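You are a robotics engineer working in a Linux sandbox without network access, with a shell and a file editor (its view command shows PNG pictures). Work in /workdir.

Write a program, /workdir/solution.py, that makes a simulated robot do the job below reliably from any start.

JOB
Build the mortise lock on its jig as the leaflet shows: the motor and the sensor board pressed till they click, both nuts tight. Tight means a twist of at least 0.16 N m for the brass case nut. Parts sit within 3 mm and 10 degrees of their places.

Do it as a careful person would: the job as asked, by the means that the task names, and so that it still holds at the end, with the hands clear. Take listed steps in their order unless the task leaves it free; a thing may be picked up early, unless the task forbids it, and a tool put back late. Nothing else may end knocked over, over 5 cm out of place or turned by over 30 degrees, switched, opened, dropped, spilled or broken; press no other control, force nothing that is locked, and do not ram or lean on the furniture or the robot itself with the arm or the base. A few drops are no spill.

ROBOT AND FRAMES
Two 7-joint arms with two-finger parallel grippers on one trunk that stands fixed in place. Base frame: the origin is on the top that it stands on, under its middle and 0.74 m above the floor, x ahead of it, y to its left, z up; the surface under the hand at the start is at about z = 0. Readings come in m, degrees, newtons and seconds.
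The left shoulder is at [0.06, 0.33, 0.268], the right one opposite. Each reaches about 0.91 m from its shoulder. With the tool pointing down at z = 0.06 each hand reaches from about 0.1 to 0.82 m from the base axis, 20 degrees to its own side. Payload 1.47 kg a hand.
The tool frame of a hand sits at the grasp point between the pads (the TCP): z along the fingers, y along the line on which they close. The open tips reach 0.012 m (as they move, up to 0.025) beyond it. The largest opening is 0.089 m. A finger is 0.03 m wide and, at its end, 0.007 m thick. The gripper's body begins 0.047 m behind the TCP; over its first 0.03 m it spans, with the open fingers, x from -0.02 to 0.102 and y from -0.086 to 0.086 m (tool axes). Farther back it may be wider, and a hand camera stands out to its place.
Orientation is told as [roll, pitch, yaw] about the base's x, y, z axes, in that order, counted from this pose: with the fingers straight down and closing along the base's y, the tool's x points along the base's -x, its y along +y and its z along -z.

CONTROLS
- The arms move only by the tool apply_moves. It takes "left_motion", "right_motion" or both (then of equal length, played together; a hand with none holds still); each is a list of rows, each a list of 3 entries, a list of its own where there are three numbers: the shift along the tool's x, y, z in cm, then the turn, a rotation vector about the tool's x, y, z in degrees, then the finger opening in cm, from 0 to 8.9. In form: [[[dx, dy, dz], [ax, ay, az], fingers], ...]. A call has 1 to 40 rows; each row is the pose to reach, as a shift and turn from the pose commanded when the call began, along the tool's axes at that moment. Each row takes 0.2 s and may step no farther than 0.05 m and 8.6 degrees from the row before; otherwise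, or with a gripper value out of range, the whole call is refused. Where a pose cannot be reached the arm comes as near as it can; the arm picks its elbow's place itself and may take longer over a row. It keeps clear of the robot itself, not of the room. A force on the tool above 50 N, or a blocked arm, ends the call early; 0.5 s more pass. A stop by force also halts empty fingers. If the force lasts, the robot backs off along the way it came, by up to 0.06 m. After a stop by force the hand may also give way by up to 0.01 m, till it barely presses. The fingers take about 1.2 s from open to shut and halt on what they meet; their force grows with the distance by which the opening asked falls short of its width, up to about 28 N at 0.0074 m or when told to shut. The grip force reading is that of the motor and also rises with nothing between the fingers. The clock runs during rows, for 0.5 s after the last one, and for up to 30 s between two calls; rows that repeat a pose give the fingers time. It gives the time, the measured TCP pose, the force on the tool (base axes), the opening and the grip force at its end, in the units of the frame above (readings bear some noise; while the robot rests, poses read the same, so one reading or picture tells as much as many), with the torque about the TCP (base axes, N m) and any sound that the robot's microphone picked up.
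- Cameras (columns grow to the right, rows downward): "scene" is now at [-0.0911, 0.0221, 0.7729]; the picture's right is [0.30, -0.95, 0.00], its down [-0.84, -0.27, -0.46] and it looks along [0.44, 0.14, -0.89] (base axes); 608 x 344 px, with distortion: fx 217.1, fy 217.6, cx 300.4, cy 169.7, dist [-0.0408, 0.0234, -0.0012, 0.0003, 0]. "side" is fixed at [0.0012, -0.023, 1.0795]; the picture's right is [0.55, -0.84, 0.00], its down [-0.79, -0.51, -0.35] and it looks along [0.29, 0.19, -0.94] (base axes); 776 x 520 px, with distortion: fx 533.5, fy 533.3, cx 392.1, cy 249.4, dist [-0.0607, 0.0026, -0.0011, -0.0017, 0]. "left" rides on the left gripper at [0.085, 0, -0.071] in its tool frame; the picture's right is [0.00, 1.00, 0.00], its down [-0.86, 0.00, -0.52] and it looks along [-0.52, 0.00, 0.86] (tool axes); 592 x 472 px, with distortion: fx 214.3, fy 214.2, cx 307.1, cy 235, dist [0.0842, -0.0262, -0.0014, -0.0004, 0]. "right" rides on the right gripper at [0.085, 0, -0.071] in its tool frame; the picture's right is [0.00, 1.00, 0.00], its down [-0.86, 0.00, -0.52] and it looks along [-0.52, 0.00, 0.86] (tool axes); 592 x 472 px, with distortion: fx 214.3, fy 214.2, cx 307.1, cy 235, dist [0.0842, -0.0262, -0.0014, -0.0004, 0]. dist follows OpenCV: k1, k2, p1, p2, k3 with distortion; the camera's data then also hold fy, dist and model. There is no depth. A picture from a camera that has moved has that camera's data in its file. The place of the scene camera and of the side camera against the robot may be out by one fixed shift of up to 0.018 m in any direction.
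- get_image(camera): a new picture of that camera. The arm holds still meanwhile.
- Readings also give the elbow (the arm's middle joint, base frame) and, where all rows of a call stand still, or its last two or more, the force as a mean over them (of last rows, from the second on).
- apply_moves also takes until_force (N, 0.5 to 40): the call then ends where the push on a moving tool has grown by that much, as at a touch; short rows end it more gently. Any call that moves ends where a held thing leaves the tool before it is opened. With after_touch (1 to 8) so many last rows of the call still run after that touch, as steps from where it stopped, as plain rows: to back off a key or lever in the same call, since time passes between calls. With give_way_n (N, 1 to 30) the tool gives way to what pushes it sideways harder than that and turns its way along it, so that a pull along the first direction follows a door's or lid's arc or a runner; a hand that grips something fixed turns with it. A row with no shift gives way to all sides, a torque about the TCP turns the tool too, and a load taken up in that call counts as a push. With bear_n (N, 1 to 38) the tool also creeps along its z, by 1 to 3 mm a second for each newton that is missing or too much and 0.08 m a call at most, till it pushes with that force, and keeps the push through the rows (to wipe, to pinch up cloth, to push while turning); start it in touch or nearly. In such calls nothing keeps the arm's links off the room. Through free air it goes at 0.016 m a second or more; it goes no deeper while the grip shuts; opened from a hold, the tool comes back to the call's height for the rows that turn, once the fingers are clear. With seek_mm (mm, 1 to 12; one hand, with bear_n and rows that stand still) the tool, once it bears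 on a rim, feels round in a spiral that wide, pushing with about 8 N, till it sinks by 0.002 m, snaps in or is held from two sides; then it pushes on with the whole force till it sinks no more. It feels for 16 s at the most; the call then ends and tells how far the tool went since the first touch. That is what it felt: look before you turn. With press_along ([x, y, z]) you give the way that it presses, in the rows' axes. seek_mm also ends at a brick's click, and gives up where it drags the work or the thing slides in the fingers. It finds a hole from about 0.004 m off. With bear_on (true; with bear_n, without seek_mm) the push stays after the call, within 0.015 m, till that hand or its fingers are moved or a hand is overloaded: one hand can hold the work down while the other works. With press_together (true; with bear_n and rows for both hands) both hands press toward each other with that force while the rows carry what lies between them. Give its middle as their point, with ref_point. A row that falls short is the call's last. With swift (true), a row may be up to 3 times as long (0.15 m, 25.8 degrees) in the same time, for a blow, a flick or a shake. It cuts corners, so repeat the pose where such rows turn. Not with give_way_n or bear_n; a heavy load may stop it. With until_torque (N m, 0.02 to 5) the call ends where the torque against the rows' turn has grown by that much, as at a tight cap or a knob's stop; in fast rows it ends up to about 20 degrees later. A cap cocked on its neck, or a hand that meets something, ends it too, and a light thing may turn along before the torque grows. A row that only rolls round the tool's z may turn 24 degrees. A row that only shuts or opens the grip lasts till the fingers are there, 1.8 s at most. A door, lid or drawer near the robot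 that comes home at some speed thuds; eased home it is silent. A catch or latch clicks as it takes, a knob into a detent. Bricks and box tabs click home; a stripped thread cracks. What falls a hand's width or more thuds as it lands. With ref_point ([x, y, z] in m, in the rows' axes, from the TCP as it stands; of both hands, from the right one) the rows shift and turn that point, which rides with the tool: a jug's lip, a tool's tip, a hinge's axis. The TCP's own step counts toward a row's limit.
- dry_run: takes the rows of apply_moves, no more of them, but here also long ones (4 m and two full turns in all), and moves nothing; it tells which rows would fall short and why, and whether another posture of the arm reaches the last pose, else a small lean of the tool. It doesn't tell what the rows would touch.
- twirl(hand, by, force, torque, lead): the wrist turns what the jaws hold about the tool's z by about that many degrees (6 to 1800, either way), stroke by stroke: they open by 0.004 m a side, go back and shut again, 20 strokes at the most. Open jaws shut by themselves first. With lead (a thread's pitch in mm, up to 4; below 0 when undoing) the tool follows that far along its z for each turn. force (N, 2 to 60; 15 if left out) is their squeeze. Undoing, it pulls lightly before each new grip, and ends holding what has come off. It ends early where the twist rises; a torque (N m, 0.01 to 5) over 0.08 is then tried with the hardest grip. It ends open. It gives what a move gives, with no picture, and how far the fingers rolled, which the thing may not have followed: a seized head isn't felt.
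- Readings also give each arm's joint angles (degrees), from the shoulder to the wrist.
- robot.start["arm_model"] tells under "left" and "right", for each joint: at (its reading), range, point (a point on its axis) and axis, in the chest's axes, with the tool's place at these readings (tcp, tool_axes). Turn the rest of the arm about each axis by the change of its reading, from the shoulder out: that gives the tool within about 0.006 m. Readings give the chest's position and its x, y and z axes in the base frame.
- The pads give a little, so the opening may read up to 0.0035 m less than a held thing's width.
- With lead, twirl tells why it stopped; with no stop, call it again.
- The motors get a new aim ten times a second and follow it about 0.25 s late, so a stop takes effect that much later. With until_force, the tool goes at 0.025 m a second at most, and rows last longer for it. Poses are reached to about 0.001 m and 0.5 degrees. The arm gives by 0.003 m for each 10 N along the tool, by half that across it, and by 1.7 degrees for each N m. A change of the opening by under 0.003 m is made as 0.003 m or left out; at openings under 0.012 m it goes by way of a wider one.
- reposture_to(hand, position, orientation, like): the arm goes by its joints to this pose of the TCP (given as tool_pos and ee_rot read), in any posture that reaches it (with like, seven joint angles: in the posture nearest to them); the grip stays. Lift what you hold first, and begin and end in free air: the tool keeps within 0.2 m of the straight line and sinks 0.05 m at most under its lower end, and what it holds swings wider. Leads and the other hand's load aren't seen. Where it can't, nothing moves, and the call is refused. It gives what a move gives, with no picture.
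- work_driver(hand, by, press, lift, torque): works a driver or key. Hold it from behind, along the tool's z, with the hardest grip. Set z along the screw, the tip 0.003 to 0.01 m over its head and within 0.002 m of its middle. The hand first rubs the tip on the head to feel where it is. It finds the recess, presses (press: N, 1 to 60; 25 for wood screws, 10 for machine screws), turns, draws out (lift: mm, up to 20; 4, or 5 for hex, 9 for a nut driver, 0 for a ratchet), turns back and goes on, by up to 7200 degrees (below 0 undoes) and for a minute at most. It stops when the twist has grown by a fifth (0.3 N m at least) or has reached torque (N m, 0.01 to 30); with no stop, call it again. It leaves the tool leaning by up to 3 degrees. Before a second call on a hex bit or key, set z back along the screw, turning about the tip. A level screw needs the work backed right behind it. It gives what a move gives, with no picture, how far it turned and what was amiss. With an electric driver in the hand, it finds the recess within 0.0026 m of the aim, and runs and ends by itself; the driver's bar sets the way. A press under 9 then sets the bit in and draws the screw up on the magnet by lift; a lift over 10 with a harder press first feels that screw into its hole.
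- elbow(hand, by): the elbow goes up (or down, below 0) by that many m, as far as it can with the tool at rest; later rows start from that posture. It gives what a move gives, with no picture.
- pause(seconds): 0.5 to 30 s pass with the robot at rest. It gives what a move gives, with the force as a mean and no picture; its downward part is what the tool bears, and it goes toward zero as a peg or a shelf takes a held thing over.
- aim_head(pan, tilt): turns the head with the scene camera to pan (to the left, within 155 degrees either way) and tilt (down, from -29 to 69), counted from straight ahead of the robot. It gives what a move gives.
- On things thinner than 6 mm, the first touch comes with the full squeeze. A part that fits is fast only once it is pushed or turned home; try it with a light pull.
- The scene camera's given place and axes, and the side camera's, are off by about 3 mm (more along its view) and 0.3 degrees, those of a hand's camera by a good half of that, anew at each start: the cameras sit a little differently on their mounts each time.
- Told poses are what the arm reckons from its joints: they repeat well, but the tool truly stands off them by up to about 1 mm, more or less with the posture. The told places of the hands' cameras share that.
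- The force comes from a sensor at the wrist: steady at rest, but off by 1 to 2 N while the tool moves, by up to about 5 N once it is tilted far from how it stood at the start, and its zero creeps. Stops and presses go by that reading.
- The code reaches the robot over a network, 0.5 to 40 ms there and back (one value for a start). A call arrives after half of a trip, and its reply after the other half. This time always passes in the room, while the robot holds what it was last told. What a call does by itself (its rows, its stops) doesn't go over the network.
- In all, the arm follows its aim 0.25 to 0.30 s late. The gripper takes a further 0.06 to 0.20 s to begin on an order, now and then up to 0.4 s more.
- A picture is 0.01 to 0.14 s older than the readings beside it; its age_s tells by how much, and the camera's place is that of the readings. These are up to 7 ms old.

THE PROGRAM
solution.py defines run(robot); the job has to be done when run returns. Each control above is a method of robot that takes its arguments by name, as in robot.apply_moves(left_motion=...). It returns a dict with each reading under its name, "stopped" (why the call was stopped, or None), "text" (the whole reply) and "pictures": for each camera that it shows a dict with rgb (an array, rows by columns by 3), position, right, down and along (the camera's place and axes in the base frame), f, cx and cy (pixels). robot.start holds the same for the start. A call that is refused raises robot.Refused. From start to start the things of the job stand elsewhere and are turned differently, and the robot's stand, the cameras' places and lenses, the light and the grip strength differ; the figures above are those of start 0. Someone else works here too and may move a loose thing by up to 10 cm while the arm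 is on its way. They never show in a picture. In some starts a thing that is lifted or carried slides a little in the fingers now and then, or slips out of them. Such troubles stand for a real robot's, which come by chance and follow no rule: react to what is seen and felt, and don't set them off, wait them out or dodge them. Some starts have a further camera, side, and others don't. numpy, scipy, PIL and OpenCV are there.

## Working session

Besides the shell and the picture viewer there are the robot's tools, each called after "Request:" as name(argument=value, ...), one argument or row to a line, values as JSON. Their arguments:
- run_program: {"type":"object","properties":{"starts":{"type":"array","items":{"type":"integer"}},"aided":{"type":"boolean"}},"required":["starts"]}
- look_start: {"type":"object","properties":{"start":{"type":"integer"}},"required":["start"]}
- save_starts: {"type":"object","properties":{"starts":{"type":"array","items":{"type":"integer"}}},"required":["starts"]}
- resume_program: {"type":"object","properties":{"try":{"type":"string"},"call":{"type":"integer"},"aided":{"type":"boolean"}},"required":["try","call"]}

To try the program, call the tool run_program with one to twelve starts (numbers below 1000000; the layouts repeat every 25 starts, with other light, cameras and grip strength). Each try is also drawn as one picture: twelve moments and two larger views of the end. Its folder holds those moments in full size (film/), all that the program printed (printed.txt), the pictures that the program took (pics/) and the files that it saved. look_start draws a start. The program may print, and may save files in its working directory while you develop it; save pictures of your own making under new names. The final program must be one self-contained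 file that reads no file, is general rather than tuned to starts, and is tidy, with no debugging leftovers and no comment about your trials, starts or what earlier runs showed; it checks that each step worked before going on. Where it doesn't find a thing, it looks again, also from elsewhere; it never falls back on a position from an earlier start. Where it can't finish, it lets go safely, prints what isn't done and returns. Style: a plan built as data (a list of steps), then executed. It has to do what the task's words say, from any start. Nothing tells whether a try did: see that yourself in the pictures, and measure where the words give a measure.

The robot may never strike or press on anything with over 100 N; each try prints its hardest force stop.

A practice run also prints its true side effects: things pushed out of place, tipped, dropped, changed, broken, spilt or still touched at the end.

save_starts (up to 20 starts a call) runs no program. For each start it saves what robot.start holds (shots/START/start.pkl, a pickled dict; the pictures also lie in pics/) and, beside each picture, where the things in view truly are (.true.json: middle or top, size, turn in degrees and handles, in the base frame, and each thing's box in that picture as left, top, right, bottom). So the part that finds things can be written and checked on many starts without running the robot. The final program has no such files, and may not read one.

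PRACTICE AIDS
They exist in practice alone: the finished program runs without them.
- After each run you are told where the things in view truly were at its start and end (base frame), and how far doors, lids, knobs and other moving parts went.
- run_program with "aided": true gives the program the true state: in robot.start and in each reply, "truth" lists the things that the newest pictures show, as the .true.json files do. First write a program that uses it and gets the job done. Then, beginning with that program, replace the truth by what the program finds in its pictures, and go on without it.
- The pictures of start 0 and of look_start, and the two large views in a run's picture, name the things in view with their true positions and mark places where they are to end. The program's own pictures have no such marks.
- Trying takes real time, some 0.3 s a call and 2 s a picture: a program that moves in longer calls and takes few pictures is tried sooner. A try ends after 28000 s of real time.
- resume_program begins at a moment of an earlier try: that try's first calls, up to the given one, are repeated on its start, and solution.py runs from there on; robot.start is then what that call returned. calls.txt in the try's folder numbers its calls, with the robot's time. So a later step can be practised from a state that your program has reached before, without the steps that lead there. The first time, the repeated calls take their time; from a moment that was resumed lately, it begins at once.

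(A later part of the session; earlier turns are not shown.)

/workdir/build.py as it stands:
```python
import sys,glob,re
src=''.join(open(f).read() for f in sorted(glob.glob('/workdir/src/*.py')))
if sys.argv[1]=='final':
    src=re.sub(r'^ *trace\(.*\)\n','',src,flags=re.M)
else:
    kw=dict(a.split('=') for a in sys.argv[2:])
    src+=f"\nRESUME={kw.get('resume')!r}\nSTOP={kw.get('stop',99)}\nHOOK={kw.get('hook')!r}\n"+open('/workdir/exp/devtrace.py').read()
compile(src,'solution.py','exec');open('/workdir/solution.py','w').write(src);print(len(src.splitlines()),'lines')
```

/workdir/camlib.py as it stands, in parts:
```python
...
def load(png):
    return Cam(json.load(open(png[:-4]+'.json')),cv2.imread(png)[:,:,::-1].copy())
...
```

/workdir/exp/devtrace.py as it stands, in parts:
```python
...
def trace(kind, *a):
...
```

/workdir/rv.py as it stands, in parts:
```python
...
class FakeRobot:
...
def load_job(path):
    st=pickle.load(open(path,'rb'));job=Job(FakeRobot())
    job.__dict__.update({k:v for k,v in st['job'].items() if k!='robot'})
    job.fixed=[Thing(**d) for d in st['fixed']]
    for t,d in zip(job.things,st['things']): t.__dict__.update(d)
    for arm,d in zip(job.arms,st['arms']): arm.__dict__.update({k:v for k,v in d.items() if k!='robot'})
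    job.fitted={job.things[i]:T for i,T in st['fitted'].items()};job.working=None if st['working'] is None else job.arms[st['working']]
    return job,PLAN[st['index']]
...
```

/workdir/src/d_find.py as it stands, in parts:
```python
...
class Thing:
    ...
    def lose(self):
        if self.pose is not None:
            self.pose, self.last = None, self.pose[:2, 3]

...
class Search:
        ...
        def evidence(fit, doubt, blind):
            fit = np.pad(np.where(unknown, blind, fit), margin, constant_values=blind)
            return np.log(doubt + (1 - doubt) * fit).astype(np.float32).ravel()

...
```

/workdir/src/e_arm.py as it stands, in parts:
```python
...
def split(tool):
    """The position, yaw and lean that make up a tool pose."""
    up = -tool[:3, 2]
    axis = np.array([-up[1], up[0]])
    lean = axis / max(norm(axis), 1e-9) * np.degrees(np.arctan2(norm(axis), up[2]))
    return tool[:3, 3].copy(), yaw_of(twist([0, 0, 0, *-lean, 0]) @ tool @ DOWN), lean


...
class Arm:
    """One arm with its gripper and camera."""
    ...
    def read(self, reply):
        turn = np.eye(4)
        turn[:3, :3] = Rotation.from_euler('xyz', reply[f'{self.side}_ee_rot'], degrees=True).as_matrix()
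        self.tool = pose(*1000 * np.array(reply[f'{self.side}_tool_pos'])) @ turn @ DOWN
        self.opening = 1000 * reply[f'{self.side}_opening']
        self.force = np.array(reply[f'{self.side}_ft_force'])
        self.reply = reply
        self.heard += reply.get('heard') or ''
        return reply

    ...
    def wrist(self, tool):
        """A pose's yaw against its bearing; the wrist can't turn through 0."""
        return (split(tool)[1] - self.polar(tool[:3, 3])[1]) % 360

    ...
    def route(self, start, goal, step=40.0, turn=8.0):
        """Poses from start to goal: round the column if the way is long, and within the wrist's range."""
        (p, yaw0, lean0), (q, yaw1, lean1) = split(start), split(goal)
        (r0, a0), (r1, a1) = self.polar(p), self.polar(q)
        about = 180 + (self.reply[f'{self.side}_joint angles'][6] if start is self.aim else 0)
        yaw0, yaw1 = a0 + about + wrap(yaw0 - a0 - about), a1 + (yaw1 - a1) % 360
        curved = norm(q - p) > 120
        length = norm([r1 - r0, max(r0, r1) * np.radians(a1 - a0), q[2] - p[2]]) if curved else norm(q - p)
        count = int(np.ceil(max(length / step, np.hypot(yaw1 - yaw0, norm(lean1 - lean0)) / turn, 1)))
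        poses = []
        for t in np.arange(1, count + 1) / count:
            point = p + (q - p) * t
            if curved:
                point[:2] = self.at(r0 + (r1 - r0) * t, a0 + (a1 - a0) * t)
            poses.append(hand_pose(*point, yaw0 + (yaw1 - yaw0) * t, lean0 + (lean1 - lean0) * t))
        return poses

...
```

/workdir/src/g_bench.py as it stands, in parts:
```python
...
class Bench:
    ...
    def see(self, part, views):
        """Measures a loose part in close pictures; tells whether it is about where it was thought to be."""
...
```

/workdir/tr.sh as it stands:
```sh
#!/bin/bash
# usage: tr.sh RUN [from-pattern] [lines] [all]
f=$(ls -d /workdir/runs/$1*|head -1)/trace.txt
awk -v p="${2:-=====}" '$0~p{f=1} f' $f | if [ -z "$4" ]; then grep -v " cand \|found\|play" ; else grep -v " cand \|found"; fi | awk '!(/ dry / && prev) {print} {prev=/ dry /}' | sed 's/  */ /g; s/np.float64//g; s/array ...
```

```bash
cd /workdir && python - <<'E'
s=open('src/e_arm.py').read()
s=s.replace('''        about = 180 + (self.reply[f'{self.side}_joint angles'][6] if start is self.aim else 0)
''','''        about = 180 + (self.roll if start is self.aim else 0)
''')
s=s.replace('''        self.reply = reply
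''','''        self.roll = reply[f'{self.side}_joint angles'][6] * np.sign(self.base[1])
        self.reply = reply
''')
open('src/e_arm.py','w').write(s)
E
python - <<'E'
import sys;sys.path.insert(0,'/workdir')
from rv import *
for k in range(12):
    r=FakeRobot();r.start=pickle.load(open(f'/workdir/shots/{k}/start.pkl','rb'))
    print([(round(a.wrist(a.tool)),round(180+a.roll)) for a in (Arm(r,'right'),Arm(r,'left'))],end=' ')
for f in sorted(glob.glob('/workdir/runs/016_start2/state*.pkl'))[::3]:
    j,_=load_job(f);print([(round(a.wrist(a.tool)),round(180+np.sign(a.base[1])*a.reply[a.side+'_joint angles'][6])) for a in j.arms],end=' ')
E
python build.py dev
```

```text
[(324, 319), (339, 338)] [(311, 310), (331, 324)] [(312, 312), (328, 321)] [(312, 312), (325, 318)] [(321, 319), (342, 332)] [(311, 311), (326, 323)] [(318, 317), (338, 330)] [(309, 308), (325, 321)] [(311, 310), (334, 321)] [(312, 312), (335, 330)] [(312, 311), (326, 318)] [(309, 309), (343, 338)] [(270, 261), (181, 194)] [(179, 176), (234, 262)] [(179, 176), (114, 126)] [(179, 176), (226, 181)] [(304, 299), (181, 188)] [(179, 174), (211, 196)] [(180, 177), (342, 36)] [(180, 177), (343, 37)] 1575 lines
```

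Request:
run_program(
  starts=[3,4,6,7,8],
  aided=true,
)

```text
start 3: the program ran to its end; ended at 1147 s after 806 calls; force stops 0; side effects: none; picture: runs/018_start3/film.png
truly, at the start (base frame, m): brass latch bolt middle [0.2, 0.282, 0.009], turned 59.0 degrees; red bolt spring middle [0.397, 0.246, 0.006], turned -178.0 degrees; bronze follower middle [0.322, 0.401, 0.01], turned 125.0 degrees; steel dead bolt middle [0.274, 0.602, 0.009], turned -170.0 degrees; brass tumbler plate middle [0.412, 0.372, 0.018], turned -93.0 degrees; blue tumbler plate middle [0.415, 0.424, 0.018], turned -93.0 degrees; copper tumbler plate middle [0.418, 0.475, 0.018], turned -93.0 degrees; large white gear middle [0.366, -0.022, 0.008], turned 58.0 degrees; small black gear middle [0.151, 0.203, 0.008], turned 59.0 degrees; yellow spacer sleeve middle [0.492, 0.188, 0.01], turned -161.0 degrees; yellow spacer sleeve middle [0.318, 0.496, 0.01], turned -171.0 degrees; mortise case cover middle [0.501, -0.126, 0.014], turned -8.0 degrees; square handle bar middle [0.442, 0.598, 0.04], turned -93.0 degrees; brass case nut middle [0.168, -0.225, 0.009], turned 113.0 degrees; brass case nut middle [0.425, 0.188, 0.009], turned 25.0 degrees; worm drive motor middle [0.169, 0.086, 0.008], turned -144.0 degrees
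truly, at the end (base frame, m): brass latch bolt middle [0.321, 0.24, 0.024], turned -90.0 degrees; red bolt spring middle [0.276, 0.24, 0.021], turned -90.0 degrees; bronze follower middle [0.304, 0.219, 0.025], turned -90.0 degrees; steel dead bolt middle [0.309, 0.166, 0.024], turned -89.0 degrees; brass tumbler plate middle [0.3, 0.168, 0.021], turned -91.0 degrees; blue tumbler plate middle [0.299, 0.168, 0.025], turned -91.0 degrees; copper tumbler plate middle [0.299, 0.168, 0.029], turned -90.0 degrees; large white gear middle [0.293, 0.124, 0.023], turned 59.0 degrees; small black gear middle [0.318, 0.108, 0.023], turned 13.0 degrees; yellow spacer sleeve middle [0.266, 0.14, 0.025], turned -132.0 degrees; yellow spacer sleeve middle [0.34, 0.206, 0.025], turned 159.0 degrees; mortise case cover middle [0.304, 0.17, 0.033], turned -90.0 degrees; square handle bar middle [0.304, 0.207, 0.047], turned 180.0 degrees; brass case nut middle [0.339, 0.206, 0.046], turned 53.0 degrees; brass case nut middle [0.266, 0.141, 0.046], turned -43.0 degrees; worm drive motor middle [0.297, 0.091, 0.023], turned -91.0 degrees

start 4: the program ran to its end; ended at 1199 s after 887 calls; force stops 0; side effects: none; picture: runs/018_start4/film.png
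truly, at the start (base frame, m): brass latch bolt middle [0.465, 0.173, 0.009], turned -174.0 degrees; red bolt spring middle [0.477, 0.364, 0.006], turned -175.0 degrees; bronze follower middle [0.369, 0.647, 0.01], turned -86.0 degrees; steel dead bolt middle [0.256, 0.405, 0.009], turned 176.0 degrees; brass tumbler plate middle [0.415, 0.352, 0.018], turned -90.0 degrees; blue tumbler plate middle [0.415, 0.404, 0.018], turned -90.0 degrees; copper tumbler plate middle [0.415, 0.456, 0.018], turned -90.0 degrees; large white gear middle [0.207, 0.02, 0.008], turned 51.0 degrees; small black gear middle [0.2, 0.099, 0.008], turned 36.0 degrees; yellow spacer sleeve middle [0.335, 0.353, 0.01], turned -39.0 degrees; yellow spacer sleeve middle [0.433, 0.236, 0.01], turned 145.0 degrees; mortise case cover middle [0.472, -0.129, 0.014], turned 173.0 degrees; square handle bar middle [0.433, 0.58, 0.04], turned -90.0 degrees; brass case nut middle [0.447, 0.044, 0.009], turned 21.0 degrees; brass case nut middle [0.121, -0.064, 0.009], turned -114.0 degrees; worm drive motor middle [0.124, 0.248, 0.008], turned 3.0 degrees
truly, at the end (base frame, m): brass latch bolt middle [0.322, 0.24, 0.024], turned -90.0 degrees; red bolt spring middle [0.276, 0.24, 0.021], turned -90.0 degrees; bronze follower middle [0.303, 0.219, 0.025], turned -89.0 degrees; steel dead bolt middle [0.309, 0.166, 0.024], turned -90.0 degrees; brass tumbler plate middle [0.3, 0.168, 0.021], turned -91.0 degrees; blue tumbler plate middle [0.299, 0.168, 0.025], turned -90.0 degrees; copper tumbler plate middle [0.299, 0.168, 0.029], turned -90.0 degrees; large white gear middle [0.293, 0.124, 0.023], turned 67.0 degrees; small black gear middle [0.319, 0.108, 0.023], turned -8.0 degrees;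 yellow spacer sleeve middle [0.267, 0.14, 0.025], turned -83.0 degrees; yellow spacer sleeve middle [0.34, 0.206, 0.025], turned 160.0 degrees; mortise case cover middle [0.304, 0.17, 0.033], turned -90.0 degrees; square handle bar middle [0.303, 0.206, 0.047], turned -179.0 degrees; brass case nut middle [0.266, 0.141, 0.046], turned -47.0 degrees; brass case nut middle [0.339, 0.206, 0.046], turned -163.0 degrees; worm drive motor middle [0.297, 0.091, 0.023], turned -90.0 degrees

start 6: the program ran to its end; ended at 1056 s after 762 calls; force stops 0; side effects: none; picture: runs/018_start6/film.png
truly, at the start (base frame, m): brass latch bolt middle [0.453, 0.128, 0.009], turned -120.0 degrees; red bolt spring middle [0.498, 0.606, 0.006], turned 66.0 degrees; bronze follower middle [0.215, 0.293, 0.01], turned -114.0 degrees; steel dead bolt middle [0.228, 0.475, 0.009], turned -132.0 degrees; brass tumbler plate middle [0.415, 0.352, 0.018], turned -90.0 degrees; blue tumbler plate middle [0.415, 0.404, 0.018], turned -90.0 degrees; copper tumbler plate middle [0.415, 0.456, 0.018], turned -90.0 degrees; large white gear middle [0.421, 0.024, 0.008], turned 78.0 degrees; small black gear middle [0.293, -0.034, 0.008], turned 43.0 degrees; yellow spacer sleeve middle [0.338, 0.341, 0.01], turned -160.0 degrees; yellow spacer sleeve middle [0.303, 0.352, 0.01], turned 89.0 degrees; mortise case cover middle [0.477, -0.166, 0.014], turned -69.0 degrees; square handle bar middle [0.433, 0.58, 0.04], turned -90.0 degrees; brass case nut middle [0.329, -0.259, 0.009], turned 2.0 degrees; brass case nut middle [0.366, 0.004, 0.009], turned -153.0 degrees; worm drive motor middle [0.477, -0.003, 0.008], turned -20.0 degrees
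truly, at the end (base frame, m): brass latch bolt middle [0.321, 0.24, 0.024], turned -90.0 degrees; red bolt spring middle [0.275, 0.241, 0.021], turned -90.0 degrees; bronze follower middle [0.304, 0.22, 0.025], turned -92.0 degrees; steel dead bolt middle [0.309, 0.166, 0.024], turned -90.0 degrees; brass tumbler plate middle [0.299, 0.168, 0.021], turned -90.0 degrees; blue tumbler plate middle [0.299, 0.168, 0.025], turned -90.0 degrees; copper tumbler plate middle [0.3, 0.168, 0.029], turned -90.0 degrees; large white gear middle [0.293, 0.124, 0.023], turned 76.0 degrees; small black gear middle [0.318, 0.108, 0.023], turned -1.0 degrees; yellow spacer sleeve middle [0.266, 0.14, 0.025], turned 156.0 degrees; yellow spacer sleeve middle [0.34, 0.206, 0.025], turned 89.0 degrees; mortise case cover middle [0.304, 0.17, 0.033], turned -90.0 degrees; square handle bar middle [0.303, 0.206, 0.047], turned 179.0 degrees; brass case nut middle [0.266, 0.141, 0.046], turned -57.0 degrees; brass case nut middle [0.339, 0.206, 0.046], turned 153.0 degrees; worm drive motor middle [0.297, 0.091, 0.023], turned -90.0 degrees

start 7: the program ran to its end; ended at 1183 s after 841 calls; force stops 0; side effects: none; picture: runs/018_start7/film.png
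truly, at the start (base frame, m): brass latch bolt middle [0.175, 0.238, 0.009], turned -114.0 degrees; red bolt spring middle [0.152, 0.329, 0.006], turned -179.0 degrees; bronze follower middle [0.284, 0.309, 0.01], turned 57.0 degrees; steel dead bolt middle [0.41, 0.65, 0.009], turned -62.0 degrees; brass tumbler plate middle [0.397, 0.354, 0.018], turned -87.0 degrees; blue tumbler plate middle [0.394, 0.406, 0.018], turned -87.0 degrees; copper tumbler plate middle [0.391, 0.458, 0.018], turned -87.0 degrees; large white gear middle [0.369, -0.027, 0.008], turned -2.0 degrees; small black gear middle [0.299, -0.084, 0.008], turned -58.0 degrees; yellow spacer sleeve middle [0.232, 0.54, 0.01], turned 73.0 degrees; yellow spacer sleeve middle [0.483, 0.45, 0.01], turned 103.0 degrees; mortise case cover middle [0.363, -0.294, 0.014], turned -112.0 degrees; square handle bar middle [0.403, 0.582, 0.04], turned -87.0 degrees; brass case nut middle [0.385, -0.08, 0.009], turned -72.0 degrees; brass case nut middle [0.146, 0.124, 0.009], turned -54.0 degrees; worm drive motor middle [0.435, -0.036, 0.008], turned -84.0 degrees
truly, at the end (base frame, m): brass latch bolt middle [0.322, 0.24, 0.024], turned -90.0 degrees; bronze follower middle [0.304, 0.219, 0.025], turned -91.0 degrees; steel dead bolt middle [0.309, 0.166, 0.024], turned -90.0 degrees; brass tumbler plate middle [0.299, 0.169, 0.021], turned -90.0 degrees; blue tumbler plate middle [0.299, 0.168, 0.025], turned -90.0 degrees; copper tumbler plate middle [0.298, 0.169, 0.029], turned -90.0 degrees; large white gear middle [0.293, 0.124, 0.023], turned -2.0 degrees; small black gear middle [0.318, 0.108, 0.023], turned -103.0 degrees; yellow spacer sleeve middle [0.266, 0.141, 0.025], turned 13.0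 degrees; yellow spacer sleeve middle [0.34, 0.206, 0.025], turned 117.0 degrees; mortise case cover middle [0.303, 0.171, 0.033], turned -90.0 degrees; square handle bar middle [0.303, 0.206, 0.047], turned 180.0 degrees; brass case nut middle [0.266, 0.141, 0.046], turned -141.0 degrees; brass case nut middle [0.339, 0.206, 0.046], turned -104.0 degrees; worm drive motor middle [0.296, 0.091, 0.023], turned -89.0 degrees; bolt sensor board middle [0.344, 0.124, 0.023], turned -90.0 degrees

start 8: the program ran to its end; ended at 1098 s after 761 calls; force stops 0; side effects: none; picture: runs/018_start8/film.png
truly, at the start (base frame, m): brass latch bolt middle [0.33, 0.536, 0.009], turned -21.0 degrees; red bolt spring middle [0.293, 0.393, 0.006], turned 176.0 degrees; bronze follower middle [0.141, 0.231, 0.01], turned -6.0 degrees; steel dead bolt middle [0.497, 0.693, 0.009], turned 149.0 degrees; brass tumbler plate middle [0.407, 0.354, 0.018], turned -90.0 degrees; blue tumbler plate middle [0.408, 0.406, 0.018], turned -90.0 degrees; copper tumbler plate middle [0.408, 0.458, 0.018], turned -90.0 degrees; large white gear middle [0.199, 0.089, 0.008], turned 83.0 degrees; small black gear middle [0.42, 0.157, 0.008], turned -108.0 degrees; yellow spacer sleeve middle [0.504, 0.43, 0.01], turned -111.0 degrees; yellow spacer sleeve middle [0.485, 0.532, 0.01], turned 41.0 degrees; mortise case cover middle [0.499, -0.213, 0.014], turned 84.0 degrees; square handle bar middle [0.426, 0.582, 0.04], turned -90.0 degrees; brass case nut middle [0.201, -0.025, 0.009], turned -79.0 degrees; brass case nut middle [0.381, -0.166, 0.009], turned 118.0 degrees; worm drive motor middle [0.27, -0.173, 0.008], turned 129.0 degrees
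truly, at the end (base frame, m): brass latch bolt middle [0.321, 0.24, 0.024], turned -90.0 degrees; red bolt spring middle [0.276, 0.24, 0.021], turned -90.0 degrees; bronze follower middle [0.304, 0.219, 0.025], turned -90.0 degrees; steel dead bolt middle [0.308, 0.166, 0.024], turned -90.0 degrees; brass tumbler plate middle [0.3, 0.168, 0.021], turned -90.0 degrees; blue tumbler plate middle [0.299, 0.168, 0.025], turned -90.0 degrees; copper tumbler plate middle [0.299, 0.168, 0.029], turned -90.0 degrees; large white gear middle [0.293, 0.124, 0.023], turned 103.0 degrees; small black gear middle [0.318, 0.107, 0.023], turned 178.0 degrees; yellow spacer sleeve middle [0.339, 0.206, 0.025], turned -112.0 degrees; yellow spacer sleeve middle [0.266, 0.14, 0.025], turned -5.0 degrees; mortise case cover middle [0.304, 0.169, 0.033], turned -90.0 degrees; square handle bar middle [0.304, 0.206, 0.047], turned 180.0 degrees; brass case nut middle [0.339, 0.206, 0.046], turned -127.0 degrees; brass case nut middle [0.266, 0.141, 0.046], turned 50.0 degrees; worm drive motor middle [0.297, 0.091, 0.023], turned -90.0 degrees
```

```bash
cd /workdir; cp -r src /workdir/tmp/src_018; for k in 3 4 6 7 8; do echo "--- $k: grips $(grep -c gripped runs/018_start$k/trace.txt) $(tail -1 runs/018_start$k/trace.txt)"; grep "SETBACK\|pressed" runs/018_start$k/trace.txt | sed 's/  */ /g' | cut -c1-130; done; grep "twirled\|plugged" runs/018_start3/trace.txt | sed 's/  */ /g' | cut -c1-520;  grep -h "twirled" runs/018_start{4,6}/trace.txt | sed 's/  */ /g' | grep -v None | cut -c1-260
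```

```text
--- 3: grips 19 [806 1147s] end cpu 50 mem 386
[409 426s] note pressed 1.7004681237273829 [-10.6 -15. 33.1] snap
[454 477s] note pressed -0.13490203156217007 [-4. 4.4 15.4] snap
--- 4: grips 19 [887 1199s] end cpu 50 mem 404
[431 438s] note pressed 0.7173239015142983 [-18.1 11.3 41.2] snap
[466 472s] note SETBACK the right arm did not get through: None
[511 531s] note pressed 0.011683996739478175 [-7. 4.9 19.5] snap
--- 6: grips 18 [762 1056s] end cpu 47 mem 401
[418 418s] note pressed 0.7126704292783046 [-12. 8.5 35. ] snap
[462 464s] note pressed -0.40004352614803196 [-5.4 5.5 19.9] snap
--- 7: grips 21 [841 1183s] end cpu 48 mem 391
[249 269s] note SETBACK the dead bolt does not go into its seat
[491 505s] note pressed 1.1542705247183918 [-4.1 -8.1 19.5] snap
[538 561s] note pressed -0.1432084098236288 [-10.6 7.4 30.4] snap
--- 8: grips 18 [761 1098s] end cpu 46 mem 391
[413 428s] note pressed 0.9722851795854552 [ -7.6 -11.1 26.3] snap
[460 480s] note pressed 0.0031848084492480666 [-3. -4.6 11.3] snap
[707 800s] note twirled [-36.85 34.9 25.98 0.57 0.55 -0.48] None ## ['t: 799.5', 'fingers rolled: 930.0', 'strokes: 6'] [0.02, -0.01, -0.01]
[709 864s] note twirled [-36.38 35.05 21.97 0.47 -0.9 -40.77] None ## ['t: 863.7', 'fingers rolled: 970.0', 'strokes: 6'] [0.02, 0.04, 0.0]
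[711 901s] note twirled [-35.89 34.68 21.08 -0.7 0.81 125.11] the twist at the wrist rose to the torque asked for ## ['t: 901.2', 'fingers rolled: 253.0', 'strokes: 4', 'stopped: the twist at the wrist rose to the torque asked for'] [0.03, 0.03, 0.0]
[746 988s] note twirled [ 28.11 -37.39 26.03 0.57 0.3 -65.49] None ## ['t: 988.5', 'fingers rolled: 980.0', 'strokes: 6'] [0.05, 0.01, -0.02]
[748 1054s] note twirled [ 27.41 -37.84 21.83 0.34 -0.05 -65.18] None ## ['t: 1054.4', 'fingers rolled: 980.0', 'strokes: 6'] [0.06, 0.02, -0.01]
[750 1082s] note twirled [ 29.74 -38.39 21.13 -0.04 0.73 60.81] the twist at the wrist rose to the torque asked for ## ['t: 1081.9', 'fingers rolled: 186.0', 'strokes: 3', 'stopped: the twist at the wrist rose to the torque asked for'] [0.07, -0.01, 0.0]
[793 1134s] note plugged [-36.94 0.5 -2.31 0.54 -0.01 89.3 ] [-2.3 0.2 8. ] None ## ['t: 1133.8', "left joints allow a turn about the tool's z of: [160.0, -280.0]", 'the left tool went since the first touch: [0.0019, 0.0011, -0.0008]']
[722 884s] note twirled [-35.63 34.45 22.88 -0.24 0.12 51.67] the twist at the wrist rose to the torque asked for ## ['t: 884.5', 'fingers rolled: 204.0', 'strokes: 3', 'stopped: the twist at the wrist rose to the torque asked for'] [0.18, 0.05, 0.0]
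[839 1136s] note twirled [ 29.02 -38.24 23.13 0.02 0.32 54.18] the twist at the wrist rose to the torque asked for ## ['t: 1136.5', 'fingers rolled: 186.0', 'strokes: 3', 'stopped: the twist at the wrist rose to the torque asked for'] [0.17, 0.04, 0.0]
[672 817s] note twirled [-36.35 34.76 23.91 -0.01 0.01 47.66] the twist at the wrist rose to the torque asked for ## ['t: 816.7', 'fingers rolled: 204.0', 'strokes: 3', 'stopped: the twist at the wrist rose to the torque asked for'] [0.0, -0.05, -0.02]
[712 990s] note twirled [ 29.13 -36.89 24.07 0.77 0.86 -161.92] the twist at the wrist rose to the torque asked for ## ['t: 990.2', 'fingers rolled: 934.0', 'strokes: 7', 'stopped: the twist at the wrist rose to the torque asked for'] [-0.06, -0.04, -0.02]
```

View /workdir/runs/018_start4/film.png

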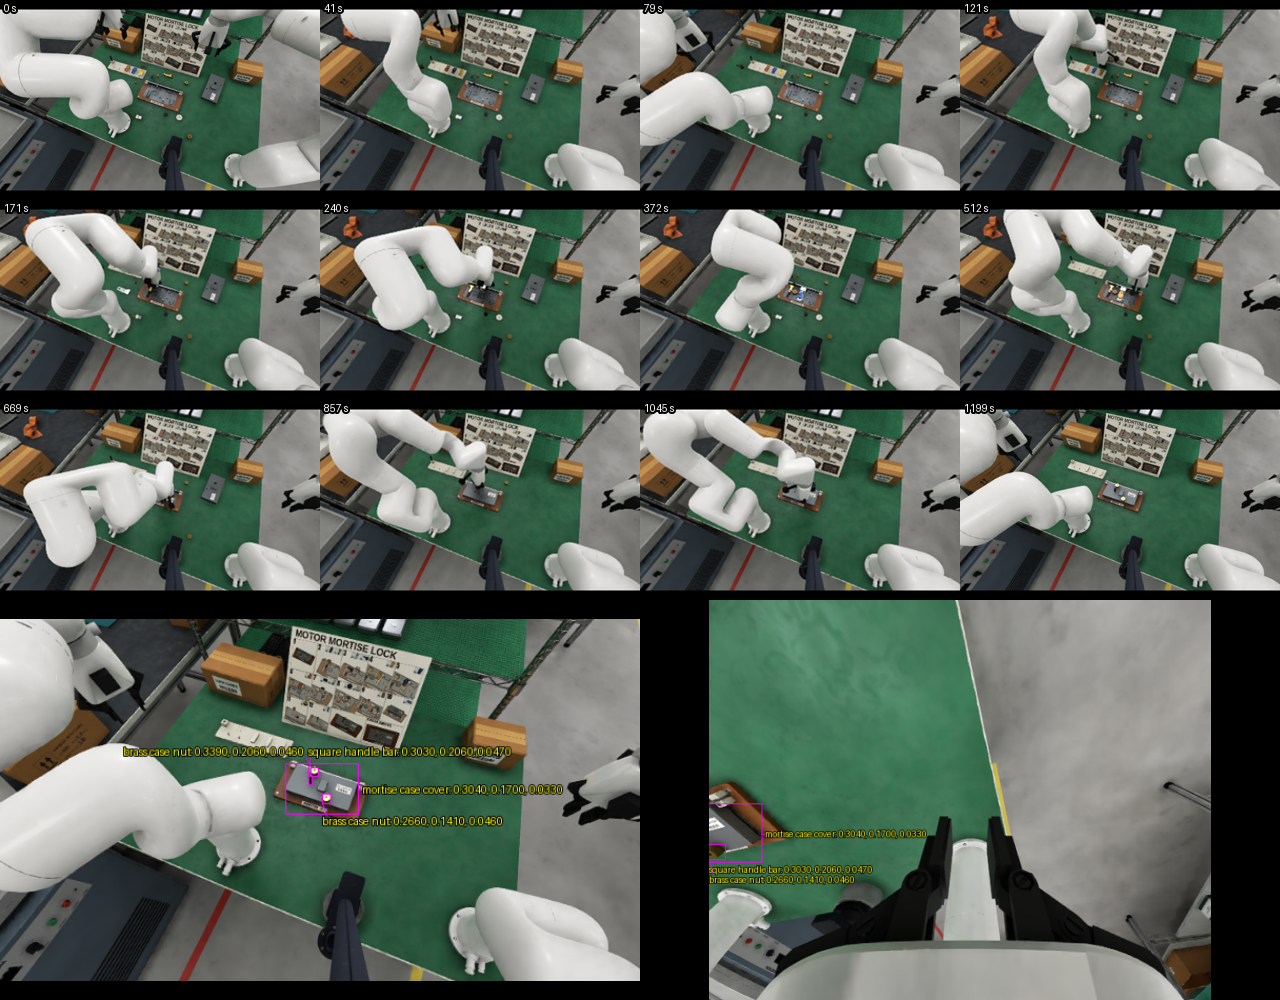

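```bash
cd /workdir && cat > slides.py <<'E'
import sys,re,glob
for d in sorted(glob.glob(f'/workdir/runs/{sys.argv[1]}*')):
    prev=None;name=''
    for l in open(d+'/trace.txt'):
        if '=====' in l: name=' '.join(l.split('=====')[1].split()[1:-2]);prev=None
        if 'held m' not in l: continue
        m=re.search(r'm ([\d.]+).*?\[(.*?)\](?: err \[(.*?)\])?',l[l.index('held'):])
        e=[float(x) for x in m.group(3).split()] if m.group(3) else None
        x=[float(v) for v in m.group(2).split()]
        if prev is not None and (max(abs(v) for v in x)>1.5 or float(m.group(1))<0.75*prev[0] or (e and prev[1] and (abs(e[2]-prev[1][2])>1.9 or (e[4]>1 and 'spring' not in name)))): print(d[-7:],name,prev,'->',' '.join(l.split()))
        prev=(float(m.group(1)),e)
E
python slides.py 018; W=170 ./tr.sh 018_start7 "===== 2 dead" 26; grep -B3 -A3 "SETBACK" runs/018_start4/trace.txt | sed 's/  */ /g' | cut -c1-220; grep -h "lowered" runs/018_start*/trace.txt | wc -l; for k in 3 4 6 7 8; do awk '/=====/{n=$5" "$6} /lowered/{c[n]++} END{for(k in c) if(c[k]>2) printf "%s:%d ",k,c[k]; print ""}' runs/018_start$k/trace.txt; done
```

```text
_start6 bar 0 (0.38, [0.19, -0.59, -0.51, 179.71, 0.0]) -> [747 1019s] held m 0.82 n 66 [ 0.04 0.06 0.11 -0.01 -1.59 0.02] err [ -0.25 0.29 -0.32 179.79 0. ]
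_start7 follower 0 (0.5, [0.14, 0.11, -0.53, -1.36, 2.0]) -> [314 328s] held m 0.60 n 257 [-0.56 0.16 -0.42 0.02 0.39 -0.28] err [ 0.57 0.44 -0.32 -0.57 2. ]
_start8 dead bolt 0 (0.69, [0.1, -1.84, -0.8, 0.41, 0.0]) -> [191 199s] held m 0.51 n 676 [ 1.06 -0.1 0.25 0.01 -1.32 0.05] err [-0.5 -0.74 1.14 -0.14 4. ]
[208 216s] ===== 2 dead bolt 0 cpu 19
[209 216s] way left cost 3.36 open 43.8 [ 435.5 662.4 30.43 -152.08 0. ] [ 336.03 166.06 45.04 -179.96 0.24]
[217 223s] see dead bolt m 0.77 c 0.99 [410.06 649.58 -0.43 0.27 -62.32] d [ 0.01 -0.16 -0.43 -0.27 -0.03 -0.02] err [ 0.09 -0.4 -0.68 -0.32 0. ]
[220 228s] gripped 34.0 of 33.8 [-0.7 -1.3 0.5] 27.2
[221 228s] held m 0.71 n 426 [-0.2 -0. -0.08 -0. -0.16 -0.19] err [-0.32 -0.22 -0.48 -0.21 0. ]
[231 239s] jig m 0.62 [304.17 170.07 14.84 -0.16 0.24 -90. ]
[231 239s] held m 0.75 n 427 [-0.09 -0.11 -0.09 0.02 -0.24 0.11] err [-1.3 0.01 -0.87 0.08 0. ]
[232 243s] lowered True [ 0.51 1.01 21.13 0.45 0.17 0.18] [-0.3 -0.1 0.4]
[233 244s] lowered True [ 0.72 1.51 21.14 0.45 0.07 0.08] [ 0.1 -1. 0.2]
[235 247s] lowered True [ 0.71 0.91 21.53 0.45 0.17 0.18] [-0.1 0.4 0.3]
[236 249s] lowered True [ 0.46 1.62 21.24 0.65 0.07 0.18] [-0.4 -0.1 0.9]
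[238 252s] lowered True [ 0.72 0.5 21.43 0.25 -0.03 0.18] [ 0. -0.5 0.1]
[239 254s] lowered True [ 0.77 1.04 21.48 0.15 -0.03 0.28] [-0.1 0.2 0.9]
[241 257s] lowered True [-1.47 0.9 21.43 0.25 -0.03 -0.22] [0.1 0.1 0.2]
[242 258s] lowered True [-0.87 0.66 21.18 0.55 -0.03 -0.22] [ 0.5 -0.6 0.2]
[244 262s] lowered True [ 0.53 0.27 20.98 0.55 -0.03 -0.22] [0.1 0.2 0. ]
[245 263s] lowered True [ 0.03 -0.03 20.98 0.55 -0.03 -0.22] [ 0.7 -0.2 0.3]
[247 266s] lowered True [-0.07 1.37 20.89 0.55 -0.03 -0.22] [ 0.4 -0.2 -0.1]
[248 268s] lowered True [ 0.42 1.4 21.13 0.25 -0.13 0.28] [-0.2 -0.6 0.7]
[249 269s] note SETBACK the dead bolt does not go into its seat
[255 276s] note laid [ 202.06 -26.41 -0.86 0.02 0.01 -124.72]
[258 280s] ===== 2 dead bolt 1 cpu 21
[259 280s] way left cost 3.12 open 43.8 [224.66 -42.07 30.43 145.28 0. ] [335.86 166.04 45.12 180. 0.26]
[267 283s] see dead bolt m 0.75 c 0.99 [ 202.58 -27.39 -0.25 0.36 -124.9 ] d [-0.01 -0.12 -0.25 -0.36 0.03 0.03] err [-0.37 -0.43 -0.5 0.1 0. ]
[270 288s] gripped 34.0 of 33.8 [ 0.2 -0.1 0.1] 27.8
[271 288s] held m 0.75 n 417 [-0.34 -0.1 -0.03 0.01 -0.03 0.03] err [-0.9 -0.37 -0.36 0.27 0. ]
[463 468s] dry right hand would fall short: row 3, 4, 5 (row 3: joint 1 at its end (1 is at the shoulder); short by 0.036 m and 9.0 degrees; another posture of the arm reaches the last pose)
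[464 468s] dry right hand would fall short: row 2, 3, 4, 5 (row 2: joint 1, 5 at its end (1 is at the shoulder); short by 0.011 m and 2.0 degrees; another posture of the arm reaches the last pose)
[466 472s] play right 20 [ 200.1 8.3 179.9 -131.99 39.21] miss [ 63.76 -66.12 -106.39 -14.71] F [-2.3 0.3 -1.3] w 20.1
[466 472s] note SETBACK the right arm did not get through: None
[467 474s] play right 6 [ 183.4 -9.3 210.4 -131.83 39.12] miss [ 0.49 -0.06 -0.25 -0.23] F [-2.4 -0.1 -1.2] w 20.1
[470 478s] play right 11 [243. -65.9 60.8 -72.11 44.9 ] miss [ 1. 0.09 -0.07 0.11] F [-1.4 -1.3 -0.7] w 20.1
[472 483s] play right 7 {'until_force': 4.0} [243.2 -65.8 36.3 -72.11 44.9 ] miss [0.67 0.31 0.31 0.11] F [-1.8 -0.9 0.3] w 20.1
129
follower 0:6 sleeve 0:7 
follower 0:3 dead bolt:9 

dead bolt:13 
motor 0:4 follower 1:7 
```

```bash
cd /workdir
python - <<'E'
import cv2,glob,numpy as np
ims=[]
for n in ('sensor_board','black_gear','motor','follower'):
    f=sorted(glob.glob(f'/workdir/runs/018_start6/fit_*_{n}.jpg'))[-1];im=cv2.imread(f)[:262];ims.append(np.hstack([im[:,262*i:262*(i+1)] for i in (0,1,2,4,6)]))
cv2.imwrite('/workdir/tmp/m.png',np.vstack(ims))
E
```

```text
(no output)
```

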